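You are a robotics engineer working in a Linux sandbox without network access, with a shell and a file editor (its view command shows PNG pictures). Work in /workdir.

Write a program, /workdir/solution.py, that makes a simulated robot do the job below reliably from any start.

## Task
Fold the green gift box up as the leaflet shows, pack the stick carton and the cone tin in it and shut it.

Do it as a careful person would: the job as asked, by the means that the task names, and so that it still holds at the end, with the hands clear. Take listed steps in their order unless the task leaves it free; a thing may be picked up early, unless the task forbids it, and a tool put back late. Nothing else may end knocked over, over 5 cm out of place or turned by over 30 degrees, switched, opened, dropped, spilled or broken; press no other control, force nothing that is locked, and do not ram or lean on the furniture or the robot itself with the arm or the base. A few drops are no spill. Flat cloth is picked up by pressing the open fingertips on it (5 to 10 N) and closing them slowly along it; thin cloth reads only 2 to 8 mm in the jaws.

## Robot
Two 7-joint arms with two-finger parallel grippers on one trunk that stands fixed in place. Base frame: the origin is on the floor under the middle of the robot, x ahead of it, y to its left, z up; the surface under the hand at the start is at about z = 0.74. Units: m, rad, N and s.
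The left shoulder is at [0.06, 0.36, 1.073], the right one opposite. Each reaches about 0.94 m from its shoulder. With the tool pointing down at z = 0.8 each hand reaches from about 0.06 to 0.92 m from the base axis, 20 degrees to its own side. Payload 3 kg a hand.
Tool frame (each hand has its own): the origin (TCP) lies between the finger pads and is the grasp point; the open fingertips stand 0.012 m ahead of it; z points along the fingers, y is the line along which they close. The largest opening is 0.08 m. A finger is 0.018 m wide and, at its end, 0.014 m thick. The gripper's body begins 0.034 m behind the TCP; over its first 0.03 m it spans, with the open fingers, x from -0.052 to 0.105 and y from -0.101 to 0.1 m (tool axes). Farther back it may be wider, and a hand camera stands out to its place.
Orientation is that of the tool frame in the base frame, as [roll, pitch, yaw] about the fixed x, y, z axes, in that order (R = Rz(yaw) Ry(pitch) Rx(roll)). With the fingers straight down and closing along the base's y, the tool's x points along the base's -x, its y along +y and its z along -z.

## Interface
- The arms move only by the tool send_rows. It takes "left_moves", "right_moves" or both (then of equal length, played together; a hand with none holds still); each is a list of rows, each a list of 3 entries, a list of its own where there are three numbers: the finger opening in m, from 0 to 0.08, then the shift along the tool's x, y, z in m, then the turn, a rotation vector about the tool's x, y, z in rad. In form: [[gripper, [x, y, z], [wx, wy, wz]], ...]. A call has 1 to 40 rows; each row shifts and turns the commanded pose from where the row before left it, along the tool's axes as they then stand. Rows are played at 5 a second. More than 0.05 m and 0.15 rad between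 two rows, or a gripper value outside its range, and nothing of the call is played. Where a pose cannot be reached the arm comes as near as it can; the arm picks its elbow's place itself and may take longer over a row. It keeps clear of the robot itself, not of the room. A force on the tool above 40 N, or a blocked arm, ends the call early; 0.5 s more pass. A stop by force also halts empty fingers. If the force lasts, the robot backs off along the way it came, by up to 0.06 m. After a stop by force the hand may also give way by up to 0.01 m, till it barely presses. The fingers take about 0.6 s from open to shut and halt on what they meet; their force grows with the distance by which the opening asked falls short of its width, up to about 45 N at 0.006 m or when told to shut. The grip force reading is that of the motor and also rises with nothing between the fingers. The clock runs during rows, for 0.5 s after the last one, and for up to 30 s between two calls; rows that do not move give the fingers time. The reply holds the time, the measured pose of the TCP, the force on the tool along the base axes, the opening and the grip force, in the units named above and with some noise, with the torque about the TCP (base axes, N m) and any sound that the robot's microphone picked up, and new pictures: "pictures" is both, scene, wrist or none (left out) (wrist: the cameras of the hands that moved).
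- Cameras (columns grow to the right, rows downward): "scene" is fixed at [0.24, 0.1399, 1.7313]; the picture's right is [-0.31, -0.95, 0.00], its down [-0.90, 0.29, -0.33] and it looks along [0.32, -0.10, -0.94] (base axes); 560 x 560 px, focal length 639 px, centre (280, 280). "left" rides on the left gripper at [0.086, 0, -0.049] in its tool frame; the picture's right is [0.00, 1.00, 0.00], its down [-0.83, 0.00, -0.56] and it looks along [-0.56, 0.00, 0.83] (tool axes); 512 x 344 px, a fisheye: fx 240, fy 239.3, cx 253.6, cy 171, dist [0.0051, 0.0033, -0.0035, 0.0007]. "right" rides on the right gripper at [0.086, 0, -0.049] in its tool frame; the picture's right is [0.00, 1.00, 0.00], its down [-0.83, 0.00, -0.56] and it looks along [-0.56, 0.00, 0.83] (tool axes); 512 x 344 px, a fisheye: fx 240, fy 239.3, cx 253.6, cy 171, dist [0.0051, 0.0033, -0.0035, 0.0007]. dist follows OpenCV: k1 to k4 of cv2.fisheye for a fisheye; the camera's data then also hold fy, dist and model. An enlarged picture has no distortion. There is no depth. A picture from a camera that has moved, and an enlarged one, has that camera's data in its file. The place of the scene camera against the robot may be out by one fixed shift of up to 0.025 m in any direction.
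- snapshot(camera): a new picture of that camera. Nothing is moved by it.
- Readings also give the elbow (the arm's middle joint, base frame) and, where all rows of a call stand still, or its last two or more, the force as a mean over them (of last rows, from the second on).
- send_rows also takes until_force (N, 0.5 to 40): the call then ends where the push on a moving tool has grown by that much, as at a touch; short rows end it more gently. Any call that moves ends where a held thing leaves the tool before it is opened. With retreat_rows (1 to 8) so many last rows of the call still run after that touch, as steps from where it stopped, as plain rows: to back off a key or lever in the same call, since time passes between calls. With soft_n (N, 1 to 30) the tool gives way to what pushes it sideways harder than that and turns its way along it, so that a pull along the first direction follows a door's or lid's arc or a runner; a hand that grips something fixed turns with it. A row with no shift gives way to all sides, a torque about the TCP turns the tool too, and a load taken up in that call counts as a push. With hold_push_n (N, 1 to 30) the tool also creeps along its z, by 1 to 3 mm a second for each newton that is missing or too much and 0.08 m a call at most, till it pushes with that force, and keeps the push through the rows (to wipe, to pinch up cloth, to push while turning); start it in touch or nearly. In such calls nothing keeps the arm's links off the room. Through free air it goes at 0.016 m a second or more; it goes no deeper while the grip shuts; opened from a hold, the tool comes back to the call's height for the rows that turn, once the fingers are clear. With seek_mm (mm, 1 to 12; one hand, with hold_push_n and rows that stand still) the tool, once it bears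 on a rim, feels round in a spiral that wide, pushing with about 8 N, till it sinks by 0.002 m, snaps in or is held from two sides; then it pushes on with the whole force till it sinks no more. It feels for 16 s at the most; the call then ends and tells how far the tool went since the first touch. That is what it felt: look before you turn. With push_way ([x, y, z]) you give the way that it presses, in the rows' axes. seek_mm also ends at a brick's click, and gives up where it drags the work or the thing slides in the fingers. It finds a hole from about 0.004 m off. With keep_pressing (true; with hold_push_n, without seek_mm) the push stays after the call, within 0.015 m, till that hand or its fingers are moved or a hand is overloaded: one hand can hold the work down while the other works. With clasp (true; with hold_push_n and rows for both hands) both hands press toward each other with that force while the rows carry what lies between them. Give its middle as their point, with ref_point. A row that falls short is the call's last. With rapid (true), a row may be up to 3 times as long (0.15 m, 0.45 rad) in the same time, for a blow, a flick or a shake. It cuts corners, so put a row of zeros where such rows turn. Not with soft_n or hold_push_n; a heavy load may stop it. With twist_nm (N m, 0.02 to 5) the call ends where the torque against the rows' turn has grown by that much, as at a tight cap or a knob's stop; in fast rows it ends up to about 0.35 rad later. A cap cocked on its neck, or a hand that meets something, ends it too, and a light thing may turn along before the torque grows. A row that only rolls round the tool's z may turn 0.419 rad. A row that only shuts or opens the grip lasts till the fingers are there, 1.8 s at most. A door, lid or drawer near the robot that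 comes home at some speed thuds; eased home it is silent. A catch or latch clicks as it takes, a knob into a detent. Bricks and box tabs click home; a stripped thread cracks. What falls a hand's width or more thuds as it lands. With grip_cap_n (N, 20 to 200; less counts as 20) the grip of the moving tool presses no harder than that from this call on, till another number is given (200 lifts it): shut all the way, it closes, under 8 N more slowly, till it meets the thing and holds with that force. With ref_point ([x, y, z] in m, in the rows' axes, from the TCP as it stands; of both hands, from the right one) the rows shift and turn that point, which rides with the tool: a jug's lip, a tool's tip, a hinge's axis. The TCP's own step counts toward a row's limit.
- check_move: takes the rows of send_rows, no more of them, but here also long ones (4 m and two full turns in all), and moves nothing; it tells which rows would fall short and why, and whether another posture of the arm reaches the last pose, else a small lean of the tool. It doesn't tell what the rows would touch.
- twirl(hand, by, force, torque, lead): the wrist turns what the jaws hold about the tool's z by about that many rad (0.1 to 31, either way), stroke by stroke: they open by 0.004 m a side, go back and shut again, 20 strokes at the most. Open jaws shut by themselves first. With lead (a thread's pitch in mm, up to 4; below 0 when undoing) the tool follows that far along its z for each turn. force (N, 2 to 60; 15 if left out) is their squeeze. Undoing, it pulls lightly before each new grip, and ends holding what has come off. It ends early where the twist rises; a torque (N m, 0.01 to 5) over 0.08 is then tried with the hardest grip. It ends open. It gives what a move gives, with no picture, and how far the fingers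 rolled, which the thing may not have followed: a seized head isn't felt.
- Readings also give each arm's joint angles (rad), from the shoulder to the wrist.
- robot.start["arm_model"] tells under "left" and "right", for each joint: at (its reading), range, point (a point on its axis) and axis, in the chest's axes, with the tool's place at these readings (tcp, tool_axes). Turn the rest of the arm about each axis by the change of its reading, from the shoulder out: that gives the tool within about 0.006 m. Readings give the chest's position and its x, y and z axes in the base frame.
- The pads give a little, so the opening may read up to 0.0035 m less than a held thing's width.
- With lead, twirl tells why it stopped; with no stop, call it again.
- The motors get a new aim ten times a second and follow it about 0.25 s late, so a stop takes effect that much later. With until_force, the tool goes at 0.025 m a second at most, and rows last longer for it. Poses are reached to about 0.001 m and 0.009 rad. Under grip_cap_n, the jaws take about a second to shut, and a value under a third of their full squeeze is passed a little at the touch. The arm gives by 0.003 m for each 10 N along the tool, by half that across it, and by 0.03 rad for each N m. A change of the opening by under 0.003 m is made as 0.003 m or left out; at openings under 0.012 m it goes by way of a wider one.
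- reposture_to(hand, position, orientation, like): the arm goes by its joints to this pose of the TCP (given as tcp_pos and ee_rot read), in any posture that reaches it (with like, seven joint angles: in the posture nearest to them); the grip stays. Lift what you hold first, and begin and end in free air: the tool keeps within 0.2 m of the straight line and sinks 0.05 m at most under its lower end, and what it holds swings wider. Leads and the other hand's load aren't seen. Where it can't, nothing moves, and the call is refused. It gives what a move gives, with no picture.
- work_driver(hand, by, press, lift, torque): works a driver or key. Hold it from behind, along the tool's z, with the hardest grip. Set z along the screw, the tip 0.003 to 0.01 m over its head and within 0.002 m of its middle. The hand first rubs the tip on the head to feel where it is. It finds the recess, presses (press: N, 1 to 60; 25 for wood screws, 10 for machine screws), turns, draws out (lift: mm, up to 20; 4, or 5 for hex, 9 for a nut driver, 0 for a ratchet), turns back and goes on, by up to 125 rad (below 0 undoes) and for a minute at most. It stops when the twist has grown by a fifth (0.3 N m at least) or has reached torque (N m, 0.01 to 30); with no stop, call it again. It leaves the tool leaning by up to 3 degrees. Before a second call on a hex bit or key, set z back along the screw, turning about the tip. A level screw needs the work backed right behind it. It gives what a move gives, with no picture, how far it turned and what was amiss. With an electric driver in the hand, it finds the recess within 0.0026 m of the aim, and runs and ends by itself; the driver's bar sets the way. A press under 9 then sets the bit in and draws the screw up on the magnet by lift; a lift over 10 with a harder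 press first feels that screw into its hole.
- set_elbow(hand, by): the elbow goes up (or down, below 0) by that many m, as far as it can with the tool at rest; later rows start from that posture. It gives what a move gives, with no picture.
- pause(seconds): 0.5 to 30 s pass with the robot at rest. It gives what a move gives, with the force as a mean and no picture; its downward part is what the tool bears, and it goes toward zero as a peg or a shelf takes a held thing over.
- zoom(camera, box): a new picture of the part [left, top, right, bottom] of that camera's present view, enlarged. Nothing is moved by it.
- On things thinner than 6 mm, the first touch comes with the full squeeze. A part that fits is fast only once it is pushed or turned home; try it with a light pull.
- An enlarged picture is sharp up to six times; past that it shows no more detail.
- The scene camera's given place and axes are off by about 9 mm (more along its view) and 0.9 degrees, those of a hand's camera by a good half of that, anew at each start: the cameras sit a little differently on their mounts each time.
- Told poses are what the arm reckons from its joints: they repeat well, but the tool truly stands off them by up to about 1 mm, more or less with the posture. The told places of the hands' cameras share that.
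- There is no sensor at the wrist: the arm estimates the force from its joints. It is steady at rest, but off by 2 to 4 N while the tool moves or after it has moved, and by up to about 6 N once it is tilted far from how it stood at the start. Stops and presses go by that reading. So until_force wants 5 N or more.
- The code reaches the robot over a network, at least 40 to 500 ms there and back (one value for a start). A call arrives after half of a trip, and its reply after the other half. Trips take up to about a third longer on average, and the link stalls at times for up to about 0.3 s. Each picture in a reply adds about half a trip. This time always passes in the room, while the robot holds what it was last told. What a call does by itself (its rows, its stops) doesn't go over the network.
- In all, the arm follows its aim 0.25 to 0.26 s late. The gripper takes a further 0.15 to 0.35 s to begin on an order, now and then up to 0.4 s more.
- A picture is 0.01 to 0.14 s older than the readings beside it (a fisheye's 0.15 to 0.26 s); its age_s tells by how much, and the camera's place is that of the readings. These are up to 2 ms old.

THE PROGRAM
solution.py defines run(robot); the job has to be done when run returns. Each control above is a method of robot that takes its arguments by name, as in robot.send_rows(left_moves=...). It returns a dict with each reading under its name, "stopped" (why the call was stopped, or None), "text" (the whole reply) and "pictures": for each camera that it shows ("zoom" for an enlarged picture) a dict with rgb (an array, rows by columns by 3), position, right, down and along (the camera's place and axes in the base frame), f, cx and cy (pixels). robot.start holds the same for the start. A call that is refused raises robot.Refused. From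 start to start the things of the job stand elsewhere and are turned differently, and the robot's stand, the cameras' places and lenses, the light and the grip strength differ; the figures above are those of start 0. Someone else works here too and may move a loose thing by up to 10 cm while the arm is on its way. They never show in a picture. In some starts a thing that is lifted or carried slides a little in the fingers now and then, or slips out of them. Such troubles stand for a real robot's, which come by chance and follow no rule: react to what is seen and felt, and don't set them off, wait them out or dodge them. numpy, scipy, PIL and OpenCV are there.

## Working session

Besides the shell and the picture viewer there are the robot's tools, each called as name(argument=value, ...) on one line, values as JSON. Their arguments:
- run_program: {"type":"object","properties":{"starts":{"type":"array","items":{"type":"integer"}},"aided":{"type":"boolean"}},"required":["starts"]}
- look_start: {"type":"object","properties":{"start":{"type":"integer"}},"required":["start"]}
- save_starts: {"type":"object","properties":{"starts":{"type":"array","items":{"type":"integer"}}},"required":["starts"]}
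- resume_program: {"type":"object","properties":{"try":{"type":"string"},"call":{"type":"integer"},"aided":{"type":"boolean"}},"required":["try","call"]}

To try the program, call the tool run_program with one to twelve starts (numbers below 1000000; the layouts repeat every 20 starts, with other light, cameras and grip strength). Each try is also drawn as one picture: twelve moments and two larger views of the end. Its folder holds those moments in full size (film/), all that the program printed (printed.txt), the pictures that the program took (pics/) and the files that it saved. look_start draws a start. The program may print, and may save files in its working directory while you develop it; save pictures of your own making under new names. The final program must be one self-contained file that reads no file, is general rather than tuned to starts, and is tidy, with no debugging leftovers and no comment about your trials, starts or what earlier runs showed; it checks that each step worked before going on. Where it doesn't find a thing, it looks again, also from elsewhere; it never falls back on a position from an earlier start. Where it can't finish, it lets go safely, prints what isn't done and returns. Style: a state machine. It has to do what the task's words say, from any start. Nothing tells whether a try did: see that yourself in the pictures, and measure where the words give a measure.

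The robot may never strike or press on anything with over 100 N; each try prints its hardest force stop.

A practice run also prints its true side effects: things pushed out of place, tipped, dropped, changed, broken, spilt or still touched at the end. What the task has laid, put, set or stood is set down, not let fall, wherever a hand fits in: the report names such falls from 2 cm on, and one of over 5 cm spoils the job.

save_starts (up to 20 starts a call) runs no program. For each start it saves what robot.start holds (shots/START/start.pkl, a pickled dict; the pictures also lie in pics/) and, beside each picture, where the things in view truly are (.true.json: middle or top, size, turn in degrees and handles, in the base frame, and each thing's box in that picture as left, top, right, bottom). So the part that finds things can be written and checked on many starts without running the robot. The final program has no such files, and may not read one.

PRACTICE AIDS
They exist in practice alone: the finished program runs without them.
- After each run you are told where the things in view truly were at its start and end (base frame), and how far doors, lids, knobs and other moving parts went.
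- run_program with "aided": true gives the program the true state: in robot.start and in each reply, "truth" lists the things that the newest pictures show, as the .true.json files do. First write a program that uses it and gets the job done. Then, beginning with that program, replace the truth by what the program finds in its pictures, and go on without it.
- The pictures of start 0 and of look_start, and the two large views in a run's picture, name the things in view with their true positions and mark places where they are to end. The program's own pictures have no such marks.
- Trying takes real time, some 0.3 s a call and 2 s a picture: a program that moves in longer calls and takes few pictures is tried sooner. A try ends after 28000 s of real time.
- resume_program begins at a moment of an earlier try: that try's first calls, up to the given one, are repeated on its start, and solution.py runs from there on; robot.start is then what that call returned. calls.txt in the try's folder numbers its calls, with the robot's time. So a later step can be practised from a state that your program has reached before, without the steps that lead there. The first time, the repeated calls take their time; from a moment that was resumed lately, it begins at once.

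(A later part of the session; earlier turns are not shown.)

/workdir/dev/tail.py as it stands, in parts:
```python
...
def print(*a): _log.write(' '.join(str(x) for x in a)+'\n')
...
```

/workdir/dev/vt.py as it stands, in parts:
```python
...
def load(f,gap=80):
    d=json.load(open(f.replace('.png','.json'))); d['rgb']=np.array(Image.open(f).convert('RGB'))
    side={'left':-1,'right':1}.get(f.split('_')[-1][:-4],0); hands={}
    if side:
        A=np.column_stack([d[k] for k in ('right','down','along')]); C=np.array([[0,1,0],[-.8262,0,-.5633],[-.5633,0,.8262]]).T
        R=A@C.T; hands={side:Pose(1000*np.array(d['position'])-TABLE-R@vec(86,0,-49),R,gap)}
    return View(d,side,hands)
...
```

```bash
cd /workdir && cat src/p5_job.py
```

```text
# ---------------------------------------------------------------- keeping track of things

class Bench:
    """The arms, what is known of the things on the table, and the holds that the steps share."""

    def __init__(self, robot):
        self.arms = Arms(robot)
        self.card, self.slack = {}, {}
        self.desk = None
        self.items = {}
        self.tries = Counter()
        self.edge_error = 0.0

    @property
    def box(self):
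        return frame_of(self.card)

    def expect(self, angles, slack):
        """Notes the angles at which panels should now stand, and by how much they may not."""
        self.card.update(angles)
        self.slack.update(dict.fromkeys(angles, slack))

    def require(self, name, low, high=180):
        if not low <= self.card[name] <= high:
            raise Trouble(f"the {name} stands at {self.card[name]:.0f} degrees")

    def stands_at(self, goal, margin):
        return np.linalg.norm(self.box.o - goal.o) < margin and abs(wrap(self.box.yaw - goal.yaw)) < margin / 3

    def look(self, *sides, scan=None):
        """Finds the box again; `scan` names panels that may stand anywhere in a range of angles."""
        views = self.arms.views(*sides)
        self.card = follow_card(views, self.card, self.slack, scan or {})
        return views

    def overlook(self, *sides):
        """Brings hands that are clear of the box to its sides, in a good posture."""
        arms, poses = self.arms, {s: overlook_pose(self.box, s) for s in sides}
        if RIGHT in sides and poses[RIGHT].p[0] < 450 and arms.joints(RIGHT)[2] < -0.2:
            arms.reposture(RIGHT, arms.aim[RIGHT])  # else the elbow would swing out towards the wall
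        arms.move(poses)
        for s in sides:
            if max(abs(arms.joints(s)[[2, 4]])) > 0.4:
                arms.reposture(s, poses[s])

    def let_go(self):
        """Frees both hands from whatever they touch and lifts them clear."""
        arms = self.arms
        if arms.load:
            self.set_down()
        for s in NAME:
            pose = arms.measured(s).opened(arms.aim[s].gap)
            if pose.p[2] > 190 and arms.width(s) > 60:
                continue
            if arms.width(s) > 1.5:
                pose = pose.opened(max(pose.gap, 40))
            free = pose.drawn_back(60)
            arms.work(to(s, pose, 2), rest(3), to(s, free, step=15), to(s, free.raised(max(0, 260 - free.p[2]))))

    def recover(self, folds):
        """Frees the hands and finds the box again, if need be from other places."""
        self.let_go()
        if not self.desk:
            return
        self.slack.update(dict.fromkeys(folds, 6))
        for shift in ((0, 0, 0), (-60, 0, 70), (50, 0, 110)):
            self.overlook(*NAME)
            self.arms.move(both(lambda s: self.arms.aim[s].moved(shift)))
            with suppress(Trouble):
                self.look(*NAME, scan=folds)
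                self.overlook(*NAME)
                return
        raise Trouble("the box was not found again")

    def touch_table(self, pose_at, sides):
        """The height at which fingertips that come down meet the table; 0 where they are beyond its edge."""
        self.arms.work(*({s: pose_at(s, z) for s in sides} | rest(rows) for z, rows in ((10, 1), (2.5, 2), (-3, 5))),
                       rest())
        return {s: self.arms.lag(s)[2] - 3 if self.arms.lag(s)[2] > 1.2 else 0.0 for s in sides}

    def pin(self, s, pose, depth, pull=0.0):
        """Presses the card to the table; `pull` is the force along Y that the hand will bear."""
        sink = unit((SHOULDER[s] - pose.p) * (1, 1, 0)) * (0.5, 0.28, 0) - UP
        brace = self.box.R @ vec(0, pull, 0) * (0.42, 0.3, 0)
        self.arms.work(to(s, pose.raised(10)), to(s, pose.raised(2.5), 2), to(s, pose, 2),
                       to(s, pose.moved(2.5 * sink), 2), to(s, pose.moved(depth * sink + brace), 3), rest(2))
        if not depth - 2.2 < self.arms.lag(s)[2] < depth + 4:
            raise Trouble("the fingertips did not land on the card")

    def unpin(self, s, pose, height):
        self.arms.work(to(s, pose.raised(3), 3), to(s, pose.raised(3 + height)))

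    def pinch(self, s, thickness):
        self.arms.work(grip(s, 0), rest(3))
        if abs(self.arms.width(s) - thickness) > 1.8:
            raise Trouble("the fingers missed the card")

    def hold_front(self, s):
        """Takes the front wall, draws the box to where the hands can reach its sides and presses it down."""
        box, goal = self.box, self.second_place()
        self.arms.move(to(s, box.hand((s * 150, -70, 140), -90 + s * 90, side=s * 15, gap=40)),
                       to(s, front_grip_pose(box, s, 100)), to(s, front_grip_pose(box, s, 29), step=25))
        self.pinch(s, CARD)
        if not self.stands_at(goal, 12):
            self.arms.work(to(s, front_grip_pose(box, s, 29.5), 2),
                           {s: front_grip_pose(goal, s, 29.5), -s: overlook_pose(goal, -s), "step": 12}, rest())
            self.card.update(x=goal.o[0], y=goal.o[1], yaw=goal.yaw)
            box = goal
        self.arms.work(to(s, front_grip_pose(box, s, 25), 3), rest())
        return box

    def release_front(self, s, box):
        self.arms.work(to(s, front_grip_pose(box, s, 29), 2), grip(s, 40), rest(2),
                       to(s, front_grip_pose(box, s, 110)), to(s, front_grip_pose(box, s, 140).moved(box.R[:, 0] * s * 110)))

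    def hold_tuck(self, s):
        """Takes the tuck flap from above, stands the lid upright and presses the box down by it."""
        box, arms = self.box, self.arms
        angle = self.card["back"] + 0.7 * self.card["lid"]
        arms.move(to(s, box.hand((s * 160, 20, 275), -90 + s * 80, side=s * 10, gap=80)),
                  to(s, tuck_grip_pose(box, s, angle, 255)), to(s, tuck_grip_pose(box, s, angle, 203), step=25))
        self.pinch(s, CARD)
        arms.work(to(s, tuck_grip_pose(box, s, angle, 200.5), 2),
                  *through(s, (tuck_grip_pose(box, s, a, 200.5) for a in np.linspace(angle, 90, 5)[1:])),
                  to(s, tuck_grip_pose(box, s, 90, 199.5)), rest())
        self.expect({"back": 89.5, "lid": 0.5}, 1.0)
        return box

    def release_tuck(self, s, box):
        self.arms.work(to(s, tuck_grip_pose(box, s, 90, 203), 2), grip(s, 80), rest(2),
                       to(s, tuck_grip_pose(box, s, 90, 260)),
                       to(s, box.hand((s * 200, 10, 270), -90 + s * 75, side=s * 10)))

    # ------------------------------------------------------------ the items

    def on_desk(self):
        desk = self.desk
        region = footprint(WORLD, (desk.edge - 20, desk.end - 20), (desk.foot + 60, desk.end + 1220))
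        return region & ~footprint(self.box, (-100, -55), (100, 55))

    def note_items(self, views, items=(CARTON, TIN)):
        """Takes the items' places from pictures; tells whether all were seen whole."""
        sightings = {item: best_sighting(views, self.card, item, self.on_desk()) for item in items}
        for item, seen in sightings.items():
            if seen and (seen.whole or item not in self.items):
                self.items[item] = seen.frame
        return all(seen and seen.whole for seen in sightings.values())

    def search_item(self, item):
        """Looks over the table from several places till the item shows."""
        self.items.pop(item, None)
        for x, y, outward in ((400, 220, 0), (480, 330, 0), (560, 300, 150), (520, 250, -40)):
            self.arms.move(both(lambda s: survey_pose(s, x, self.box.o[1] / 2 - s * y, 290, outward, -10 * cs(outward)[0])))
            if self.note_items(self.arms.views(*NAME), [item]):
                break
        self.overlook(*NAME)
        if item not in self.items:
            raise Trouble(f"the {item.name} was not found")

    def hand_for(self, item):
        return LEFT if self.items[item].o[1] > self.box.o[1] else RIGHT

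    def room(self):
        """How far each cell lies from things that are tall enough to meet a hand."""
        desk = self.desk
        tall = footprint(WORLD, (desk.foot + 15, desk.middle - 225), (2000, desk.middle + 225))
        tall |= GRID[..., 1] < desk.end - 20
        if self.card.get("front", 0) > 30:
            tall |= footprint(self.box, (-150, -62), (150, 66))
        return cv2.distanceTransform((~tall).astype(np.uint8), cv2.DIST_L2, 5) * CELL

    def grasp_pose(self, s, item, offset):
        """The open hand round an item, `offset` from its middle, turned so that it has room."""
        lying, room = self.items[item], self.room()
        if item is TIN:
            cameras = [180 + s * outward for outward in (0, 45, 90, -45, 135)]
        else:
            cameras = [lying.yaw, lying.yaw + 180]
        poses = [WORLD.hand((*(lying.o[:2] + offset * cs(camera)), 9), camera, gap=80) for camera in cameras]
        outline = vec((-52, 0, 0), (110, 0, 0), *((x, y, 0) for x in (-20, 20) for y in (-101, -50, 50, 101)))

        def merit(pose):
            i, j = ((pose.p + outline @ pose.R.T - GRID[0, 0])[:, :2] / CELL).clip(0, vec(*room.shape) - 1).astype(int).T
            turned = outward_turn(s, pose)
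            return (min(room[i, j].min(), 25) - abs(turned - 30) / 20 - 50 * (not -55 < turned < 190)
                    - max(0, from_shoulder(s, pose.p) - 770))

        return max(poses, key=merit)

    def pick(self, item, offset=0.0):
        """Takes an item off the table, after a last look from just above it. Gives the hand."""
        arms = self.arms
        for _ in range(4):
            if item not in self.items:
                self.search_item(item)
            s, before = self.hand_for(item), self.items[item]
            pose = self.grasp_pose(s, item, offset)
            arms.move(to(s, pose.raised(130)), to(s, pose.raised(65)))
            seen = best_sighting(arms.views(s), self.card, item, self.on_desk())
            if seen:
                self.items[item] = seen.frame
                if seen.whole and np.linalg.norm(seen.frame.o - before.o) < 25 and self.hand_for(item) == s:
                    break
            arms.move(to(s, pose.raised(170)))
            if not self.note_items(arms.views(s), [item]) and not seen:
                self.overlook(s)
                del self.items[item]
        else:
            raise Trouble(f"the {item.name} was not seen clearly")
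        pose = self.grasp_pose(s, item, offset)
        arms.move(to(s, pose.raised(45)), to(s, pose.raised(16)))
        arms.move(to(s, pose, 7), until_force=12)
        arms.move(grip(s, 0), rest(4), grip_cap_n=20)
        if abs(arms.width(s) - (item.width - 1.3)) > 3:
            raise Trouble(f"the fingers missed the {item.name}")
        arms.load = s, pose.opened(0)
        del self.items[item]
        return s

    def put(self, gap, clear):
        """Opens the hand that holds an item and takes it away to a pose."""
        s, self.arms.load = self.arms.load[0], None
        self.arms.move(grip(s, gap), rest(2))
        self.arms.move(to(s, clear.opened(gap), step=30), grip_cap_n=200)

    def set_down(self, pose=None):
        """Sets the held item on the table, by default where it was taken."""
        s, pose = self.arms.load[0], pose or self.arms.load[1]
        height = max(60, self.arms.aim[s].p[2] - pose.p[2])
        self.arms.move(to(s, self.arms.aim[s].raised(pose.p[2] + height - self.arms.aim[s].p[2])),
                       to(s, pose.raised(height)), to(s, pose.raised(10)), to(s, pose.raised(0.3), 3), rest())
        self.put(80, pose.raised(120))

    def park(self, item, busy):
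        """Moves an item to the nearest bare spot outside a part of the table."""
        s, lying, desk = self.hand_for(item), self.items[item], self.desk
        for other, frame in self.items.items():
            if other is not item:
                busy = busy | grown(under_item(other, frame), 70)
        free = ~grown(busy, 15) & grown(desk.bare | grown(under_item(item, lying), 30), -15)
        handy = (self.room() > 125) & (from_shoulder(s, GRID) < 700) & (GRID[..., 0] > 330)
        handy &= s * (self.second_place().o[1] - GRID[..., 1]) > 290
        options = []
        for yaw in (0, 90):
            size = np.ceil(vec(item.width, item.length)[::1 if yaw else -1] / CELL).astype(int)
            spots = GRID[handy & (cv2.erode(free.astype(np.uint8), np.ones(size)) > 0)]
            cost = np.linalg.norm(spots - lying.o, axis=1) + abs(wrap(yaw - lying.yaw, 180))
            if len(spots):
                options.append((cost.min(), Frame(*spots[np.argmin(cost), :2], yaw)))
        if not options:
            raise Trouble(f"there is no room to put the {item.name} aside")
        spot = min(options, key=lambda option: option[0])[1]
        s = self.pick(item)
        taken = self.arms.load[1]
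        outward = wrap(s * (spot.yaw - 180) - 45, 180) + 45 if item is CARTON else outward_turn(s, taken)
        self.set_down(WORLD.hand((*spot.o[:2], 9), 180 + s * outward, gap=0))
        self.items[item] = spot
        self.note_items(self.arms.views(s), [item])
        self.overlook(s)

    def first_place(self):
        """Where the front and back walls are raised: the front edge well on the table or well off it."""
        edge = self.desk.edge
        return Frame(max(385, edge + (145 if edge < 285 else 80)), ramp(edge, (300, 380), (-20, -60)), -90)

    def second_place(self):
        """Where the rest is done."""
        return Frame(max(min(480, self.desk.foot - 240), self.desk.edge + 85), 60, -90)
```

```bash
cd /workdir && cat src/p1_geom.py | sed -n 1,110p; grep -n "Item\|CARTON =\|TIN =" src/p2b_things.py; ls dev; ls runs/111_start40 | head -20
```

```text
"""Folds the green gift box, packs the stick carton and the cone tin in it and shuts it.

Lengths are in mm and angles in degrees. World axes are the robot's, with z counted from
the table top. Box axes: the origin is under the middle of the base, X points to the box's
right, Y to the lid. Hands are named by their side s: -1 is the left one, +1 the right one.
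"""
import re
from collections import Counter, namedtuple
from contextlib import suppress

import cv2
import numpy as np
from scipy.optimize import least_squares
from scipy.spatial.transform import Rotation

TABLE = np.array([0.0, 0.0, 740.0])
LEFT, RIGHT = -1, 1
NAME = {LEFT: "left", RIGHT: "right"}
ramp = np.interp


class Trouble(Exception):
    """A step did not go as it should."""


# ---------------------------------------------------------------- geometry

def vec(*values):
    return np.array(values, float)


def cs(angle):
    return np.array([np.cos(np.radians(angle)), np.sin(np.radians(angle))])


def wrap(angle, period=360.0):
    return (angle + period / 2) % period - period / 2


def turn(x=0.0, y=0.0, z=0.0):
    """The rotation by a rotation vector."""
    return cv2.Rodrigues(np.radians(vec(x, y, z)))[0]


def unit(v):
    return v / np.linalg.norm(v, axis=-1, keepdims=True)


def along_outline(corners, step):
    """Evenly spaced points round a polygon, and the direction of the outline at each."""
    points, ways = [], []
    for a, b in zip(corners, np.roll(corners, -1, axis=0)):
        n = max(1, round(np.linalg.norm(b - a) / step))
        points += [a + (b - a) * (i + 0.5) / n for i in range(n)]
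        ways += [unit(b - a)] * n
    return np.array(points), np.array(ways)


class Pose(namedtuple("Pose", "p R gap")):
    """A tool's place, axes and opening; a gap of None keeps the opening."""

    def moved(self, shift):
        return self._replace(p=self.p + shift)

    def raised(self, height):
        return self.moved(vec(0, 0, height))

    def drawn_back(self, length):
        return self.moved(-length * self.R[:, 2])

    def opened(self, gap):
        return self._replace(gap=gap)


def attitude(camera=-90.0, fwd=0.0, side=0.0):
    """Fingers down with the camera at an azimuth, then leaning towards -Y and towards +X."""
    return turn(x=fwd) @ turn(y=side) @ turn(z=camera) @ np.diag([1.0, -1.0, -1.0])


class Frame:
    """Axes that lie on the table."""

    def __init__(self, x=0.0, y=0.0, yaw=0.0):
        self.o, self.yaw, self.R = vec(x, y, 0), yaw, turn(z=yaw)

    def world(self, *point):
        return self.o + self.R @ vec(*point)

    def local(self, point):
        return (point - self.o) @ self.R

    def tool(self, tips, axes, gap=None):
        """The pose that has the middle of the fingertips at a point."""
        return Pose(self.world(*(vec(*tips) - 12 * axes[:, 2])), self.R @ axes, gap)

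    def hand(self, point, camera=-90.0, fwd=0.0, side=0.0, gap=None, touch=(0, 0)):
        """The same for the spot of the fingertips that lies `touch` off their middle."""
        tips = vec(*point) - turn(x=fwd) @ turn(y=side) @ vec(*touch, 0)
        return self.tool(tips, attitude(camera, fwd, side), gap)


WORLD = Frame()
FACING = Frame(yaw=-90)


# ---------------------------------------------------------------- the card

Panel = namedtuple("Panel", "parent hinge outward corners")
CARD = 3.0
SLOT = (-240, -120)
4:Item = namedtuple("Item", "name length width")
5:CARTON, TIN = Item("stick carton", 150.0, 36.0), Item("cone tin", 50.0, 50.0)
a1.py
a2.py
a3.py
a4.py
a5.py
a6.py
build.py
c1.py
c10.py
c11.py
c2.py
c3.py
c4.py
c5.py
c6.py
c7.py
c8.py
c9.py
clr.py
clr2.py
dry.py
e1.py
e10.py
e11.py
e12.py
e13.py
e14.py
e15.py
e16.py
e17.py
e18.py
e19.py
e2.py
e20.py
e21.py
e22.py
e23.py
e24.py
e25.py
e26.py
e27.py
e28.py
e29.py
e3.py
e30.py
e31.py
e32.py
e33.py
e34.py
e35.py
e36.py
e37.py
e38.py
e4.py
e5.py
e6.py
e7.py
e8.py
e9.py
ed.py
i1.py
i2.py
i3.py
i4.py
i5.py
i6.py
i7.py
i8.py
items.py
k1.py
k2.py
k3.py
k4.py
k5.py
kin.py
lg.sh
lib.py
lib2.py
lk.py
ll.sh
mk.sh
model.py
rect.py
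res.sh
s10.py
s2.py
s2.sh
s3.py
s4.py
s5.py
s6.py
s7.py
s8.py
s9.py
sheet.py
sl.sh
st.py
t1.py
tail.py
top.py
top2.py
v1.py
v2.py
v3.py
v4.py
v5.py
v6.py
v7.py
v8.py
vt.py
x1.py
xlib.py
y1.py
y2.py
y3.py
y4.py
z1.py
z2.py
z3.py
z4.py
calls.txt
ck012.pkl
ck031.pkl
ck048.pkl
ck068.pkl
ck089.pkl
ck110.pkl
ck129.pkl
ck159.pkl
ck181.pkl
ck192.pkl
ck203.pkl
ck207.pkl
ck220.pkl
ck234.pkl
ck247.pkl
film
film.png
log.txt
look025.pkl
```

```bash
cd /workdir && cat src/p2b_things.py | sed -n 1,110p; cat dev/clr2.py | head -80; cat runs/111_start40/log.txt | sed -n 1,200p | grep -n -A12 "== tin" | cut -c1-300; python3 - <<'E'
import json,glob
f=sorted(glob.glob('/workdir/shots/0/*true.json')+glob.glob('/workdir/shots/0/pics/*true.json'))
print(f)
d=json.load(open(f[0]))
print(json.dumps(d)[:2500])
E
```

```text
CELL = 3
GRID = np.dstack([*np.mgrid[99:1100:CELL, -801:800:CELL], np.zeros((334, 534))]).astype(float)

Item = namedtuple("Item", "name length width")
CARTON, TIN = Item("stick carton", 150.0, 36.0), Item("cone tin", 50.0, 50.0)
ITEM_HEIGHT = 18.0
Sighting = namedtuple("Sighting", "frame whole distance")
Desk = namedtuple("Desk", "edge end foot middle bare")


def top_view(view, state, height):
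    """A picture laid out on the table's grid, and the cells that it shows."""
    points = GRID + (0, 0, height)
    pixels = view.project(state, points)
    image = cv2.remap(cv2.GaussianBlur(view.rgb, (0, 0), 0.7), pixels.astype(np.float32), None, cv2.INTER_LINEAR)
    shown = view.inside(pixels) & (np.linalg.norm(points - view.origin, axis=2) < 3.2 * view.origin[2])
    hidden = view.hidden(state, points[::2, ::2].reshape(-1, 3)).reshape(points[::2, ::2].shape[:2])
    return image + 1, shown & ~np.kron(hidden, np.ones((2, 2), bool)) & (image.max(axis=2) > 14)


def grown(mask, radius):
    """A mask of the grid made wider by a radius, or narrower by a negative one."""
    if radius < 0:
        return ~grown(~mask, -radius)
    return cv2.distanceTransform((~mask).astype(np.uint8), cv2.DIST_L2, 5) <= radius / CELL


def footprint(frame, low, high):
    """The cells under a rectangle given in a frame's axes."""
    local = frame.local(GRID)[..., :2]
    return ((local >= low) & (local <= high)).all(axis=2)


def under_card(frame):
    """The cells under the flat card."""
    return panel_at(frame.local(GRID).reshape(-1, 3)[:, :2]).reshape(GRID.shape[:2]) >= 0


def under_item(item, frame):
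    half = vec(item.length, item.width) / 2
    return footprint(frame, -half, half)


def colour_shares(image, shown):
    """How much warmer and yellower each cell is than the wood in the view."""
    r, g, b = cv2.split(image)
    warm, yellow = (r - b) / (r + b), (g - b) / (g + b)
    wood = shown & (r > 1.05 * g) & (g > b)
    if wood.sum() < 200:
        return warm - 0.35, yellow - 0.22
    wood &= warm >= np.percentile(warm[wood], 50)
    return warm - np.median(warm[wood]), yellow - np.median(yellow[wood])


def item_cells(item, image, shown, on_card):
    """The cells that surely have an item's colour, and those that may belong to it, glare included."""
    r, g, b = cv2.split(image)
    if item is CARTON:
        sure = (b > 1.25 * g) & (r > 1.1 * g) & (b > 0.85 * r) & shown
        return sure, ((b - g) / (r + g + b) > -0.03) & (r > 0.95 * g) & grown(sure, 25)
    if on_card:
        warm = grown(grown((r > g) & (g > b) & shown, -6), 6)
        return warm & (g > 1.25 * b), warm
    yellow = colour_shares(image, shown)[1]
    sure = (yellow > 0.1) & (r > g) & shown
    return sure, sure | (((g > 220) | (yellow < -0.04) & (g > b + 10)) & (r >= g) & grown(sure, 40))


def fit_item(view, state, item, frame, floor):
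    """The place near a frame at which an item's edges show best, and the share of them that show."""
    if item is TIN:
        normals = cs(np.arange(0, 360, 7.5)).T
        rim = normals * item.width / 2
    else:
        rim, way = along_outline(vec((1, 1), (-1, 1), (-1, -1), (1, -1)) * (item.length, item.width) / 2, 5)
        normals = way[:, ::-1] * (1, -1)
    near = np.sum((frame.local(view.origin)[:2] - rim) * normals, axis=1) > 0.15 * view.origin[2]
    edges = np.insert(np.r_[rim, rim[near]], 2, floor + ITEM_HEIGHT * (np.arange(len(rim) + near.sum()) < len(rim)), axis=1)
    across = np.insert(np.r_[normals, normals[near]], 2, 0, axis=1)
    across *= max(1.0, 1.2 * np.linalg.norm(frame.o - view.origin) / view.focal[0])
    shades = np.log(cv2.GaussianBlur(view.rgb, (0, 0), 0.6) + 15)

    def contrast(shifts, yaw):
        sides = [view.project(state, frame.o + shifts[:, None] + (edges + k * across) @ turn(z=yaw).T) for k in (-1, 1)]
        inner, outer = (cv2.remap(shades, side.astype(np.float32), None, cv2.INTER_LINEAR) for side in sides)
        step = inner - outer
        return np.abs(step - 0.5 * step.mean(axis=2, keepdims=True)).max(axis=2) * view.inside(sides[1])

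    for count, step in ((7, 2.0), (3, 0.6)):
        shifts = step * np.mgrid[-count:count + 1, -count:count + 1, 0:1].reshape(3, -1).T
        yaws = frame.yaw + (step * np.arange(-2, 3) if item is CARTON else np.zeros(1))
        scores = np.array([np.tanh(contrast(shifts, yaw) / 0.2).mean(axis=1) for yaw in yaws])
        i, j = np.unravel_index(np.argmax(scores), scores.shape)
        frame = Frame(*(frame.o + shifts[j])[:2], yaws[i])
    return frame, np.mean(contrast(np.zeros((1, 3)), frame.yaw) > 0.06)


def sight_item(view, state, item, region, floor=0.0):
    """Where a view shows an item within a region of the grid, or None."""
    image, shown = top_view(view, state, floor + ITEM_HEIGHT / 2)
    sure, body = item_cells(item, image, shown, floor > 0)
    body = cv2.morphologyEx((body & shown & region).astype(np.uint8), cv2.MORPH_CLOSE, np.ones((3, 3)))
    count, labels = cv2.connectedComponents(body)
    votes = np.bincount(labels[sure | (image[..., 1] > 220)], minlength=count)
    for label in 1 + np.argsort(-votes[1:])[:3]:
        if votes[label] * CELL ** 2 < 600:
            break
        centre, size, yaw = cv2.minAreaRect(GRID[labels == label][:, :2].astype(np.float32))
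        frame = Frame(*centre, wrap(yaw + 90 * (size[1] > size[0]), 180))
        distance = np.linalg.norm(frame.o - view.origin)
import glob,builtins
for f in ('p1_geom.py','p2_vision.py','p2b_things.py','p3_arms.py','p4_poses.py'): exec(open('/workdir/src/'+f).read())
np.set_printoptions(precision=1,suppress=True,linewidth=170)
def _samp(P):
    e=along_outline(P,3.)[0]; lo,hi=P.min(0),P.max(0); C=P.astype(np.float32)
    f=[(x,y) for x in np.arange(lo[0],hi[0],5) for y in np.arange(lo[1],hi[1],5) if cv2.pointPolygonTest(C,(float(x),float(y)),False)>0]
    q=np.vstack([e,P,f]); return np.c_[q,np.full(len(q),1.5)]
SAMP=[_samp(p.corners) for p in PANELS.values()]
def cloud(st): R,t=arrange(st); return {k:SAMP[i]@R[i].T+t[i] for i,k in enumerate(PANELS)}
def boxes(w):
    h=w/2; o={'body':(-19.5,19.5,-101,101,-110,-34),'nub':(-52,-28,-16,16,-85,-43),'cam':(76,106,-14,14,-80,-46),'grip':(-24,24,-88,88,-158,-110)}
    for s,n in ((1,'+'),(-1,'-')):
        a=sorted((s*h,s*(h+14))); o['tip'+n]=(-9,9,a[0],a[1],-6,12)
        a=sorted((s*(h+8),s*(h+19))); o['mid'+n]=(-10,10,a[0],a[1],-20,-6)
        a=sorted((s*(h+5),s*(h+24))); o['up'+n]=(-10.5,10.5,a[0],a[1],-34,-20)
    return {k:np.array(b,float).reshape(3,2) for k,b in o.items()}
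def caps(P,s):
    sh=(SHOULDER[s]-P.p)@P.R; j=vec(0,0,-207)+88*unit(sh*(1,1,0))
    return {'stalk':(vec(22,0,-92),vec(80,0,-68),7),'wrist':(vec(0,0,-150),vec(0,0,-250),47),'j6':(j,j+vec(0,0,-5),62)}
def sdf(P,s,pts):
    q=(pts-P.p)@P.R; o={}
    for k,b in boxes(P.gap or 0).items():
        d=np.abs(q-b.mean(1))-(b[:,1]-b[:,0])/2; o[k]=(np.linalg.norm(np.maximum(d,0),axis=1)+np.minimum(d.max(1),0)).min()
    for k,(a,c,r) in caps(P,s).items():
        t=np.clip((q-a)@(c-a)/((c-a)@(c-a)),0,1); o[k]=(np.linalg.norm(q-a-t[:,None]*(c-a),axis=1)-r).min()
    return o
_sph=unit(np.random.default_rng(0).normal(size=(150,3))); _hp={}
def handpts(P,s):
    w=round(P.gap or 0)
    if w not in _hp:
        o={}
        for k,b in boxes(w).items():
            G=np.stack(np.meshgrid(*[np.linspace(*b[i],max(2,int((b[i,1]-b[i,0])/7)+1)) for i in range(3)]),-1).reshape(-1,3)
            o[k]=G[((G==b[:,0])|(G==b[:,1])).any(1)]
        _hp[w]=o
    o=dict(_hp[w])
    for k,(a,c,r) in caps(P,s).items(): o[k]=np.concatenate([a+(c-a)*t+r*_sph for t in (0,.5,1)])
    return {k:v@P.R.T+P.p for k,v in o.items()}
def clear(st,hands,lim=10,skip=(),C=None):
    C=C or cloud(st); out=[]
    for s,P in hands.items():
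        for k,pts in C.items():
            if np.linalg.norm(pts-P.p,axis=1).min()>260: continue
            for part,d in sdf(P,s,pts).items():
                if d-1.5<lim and not any((k==a or a=='*') and part.startswith(c) for a,c in skip): out.append((d-1.5,f'{NAME[s][0]}.{part}/{k}'))
        for part,pts in handpts(P,s).items():
            if pts[:,2].min()<lim and part[:3]!='tip': out.append((pts[:,2].min(),f'{NAME[s][0]}.{part}/table'))
    if len(hands)==2:
        for k,pts in handpts(hands[LEFT],LEFT).items():
            for part,d in sdf(hands[RIGHT],RIGHT,pts).items():
                if d<lim+(25 if k in('wrist','j6') and part in('wrist','j6') else 0): out.append((d,f'l.{k}/r.{part}'))
    return sorted(out)
def pc(tag,*a,n=6,**k): print(tag,'; '.join(f'{s}={d:.0f}' for d,s in clear(*a,**k)[:n]))
37:== tin #181 419s
38-  look #192 439s ag 0.94 at [480.9  60.3 -89.1] cpu 0.2 
39-== carton #192 439s
40-  look #203 461s ag 0.95 at [481.9  60.1 -88.6] cpu 0.2 
41-== inspection #203 461s
42-  packed cone tin [ 44.9 -18.7] 44 true None
43-  packed stick carton [ 2.6 19.8] 11 true None
44-== right wing #207 468s
45-  look #211 475s ag 0.95 at [483.5  62.3 -89. ] cpu 0.1 
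46-  look #220 498s ag 0.93 at [482.   59.6 -88.5] cpu 1.2 rw=nan/103
47-== left wing #220 498s
48-  look #224 506s ag 0.91 at [481.4  57.4 -88.5] cpu 0.2 
49-  look #234 531s ag 0.94 at [481.1  59.4 -88.5] cpu 1.1 lw=nan/82
['/workdir/shots/0/pics/000_left.true.json', '/workdir/shots/0/pics/000_right.true.json', '/workdir/shots/0/pics/000_scene.true.json']
{"time_s": 0.0, "things": [{"name": "green gift box", "centre": [0.414, -0.053, 0.741], "size": [0.216, 0.113, 0.003], "yaw": -83.0, "tilt": 0, "foot_top_z": [0.74, 0.743], "box": [-10, -89, 176, 78]}, {"name": "stick carton", "centre": [0.612, 0.272, 0.749], "size": [0.15, 0.036, 0.018], "yaw": -105.0, "tilt": 0, "foot_top_z": [0.74, 0.758], "box": [261, 92, 380, 152]}, {"name": "green gift box inside", "top": [0.418, -0.052, 0.743], "size": [0.172, 0.086], "yaw": -83.0}, {"name": "cone tin", "centre": [0.666, -0.22, 0.749], "size": [0.05, 0.05, 0.018], "yaw": -170.0, "tilt": 0, "foot_top_z": [0.74, 0.758], "box": [24, 149, 47, 177]}, {"name": "green gift box left lid wing", "centre": [0.57, 0.088, 0.741], "handles": [[0.579, 0.111, 0.741]], "moves": "turns", "axis": [0.99, 0.13, 0.0], "pivot": [0.571, 0.065, 0.741], "now": 0.0, "shut_open": [90.0, 0.0], "box": [139, 48, 205, 130]}, {"name": "green gift box right back ear", "centre": [0.516, -0.171, 0.741], "handles": [[0.515, -0.19, 0.741]], "moves": "turns", "axis": [-0.99, -0.13, 0.0], "pivot": [0.515, -0.145, 0.741], "now": 0.0, "shut_open": [90.0, 0.0], "box": [9, 54, 49, 104]}, {"name": "green gift box right outer wall", "centre": [0.432, -0.191, 0.741], "moves": "turns", "axis": [-0.99, -0.13, 0.0], "pivot": [0.428, -0.16, 0.741], "now": 0.0, "shut_open": [90.0, 0.0], "box": [-11, -23, 60, 84]}, {"name": "green gift box right wall top", "centre": [0.437, -0.224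, 0.741], "moves": "turns", "axis": [-0.99, -0.13, 0.0], "pivot": [0.436, -0.221, 0.741], "now": 0.0, "shut_open": [90.0, 0.0], "box": [-11, 26, 23, 82]}, {"name": "green gift box left back ear", "centre": [0.482, 0.087, 0.741], "handles": [[0.476, 0.106, 0.741]], "moves": "turns", "axis": [0.99, 0.13, 0.0], "pivot": [0.488, 0.063, 0.741], "now": 0.0, "shut_open": [90.0, 0.0], "box": [133, -8, 196, 52]}, {"name": "green gift box right inner wall", "centre": [0.441, -0.257, 0.741], "handles": [[0.444, -0.279, 0.741]], "moves": "turns", "axis": [-0.99, -0.13, 0.0], "pivot": [0.437, -0.227, 0.741], "now": 0.0, "shut_open": [90.0, 0.0], "box": [-11, 31, 21, 85]}, {"name": "green gift box right lid wing", "centre": [0.601, -0.149, 0.741], "handles": [[0.616, -0.169, 0.741]], "moves": "turns", "axis": [-0.99, -0.13, 0.0], "pivot": [0.596, -0.127, 0.741], "now": 0.0, "shut_open": [90.0, 0.0], "box": [34, 88, 73, 152]}, {"name": "green gift box right front ear", "centre": [0.346, -0.193, 0.741], "handles": [[0.353, -0.212, 0.741]], "moves": "turns", 
```

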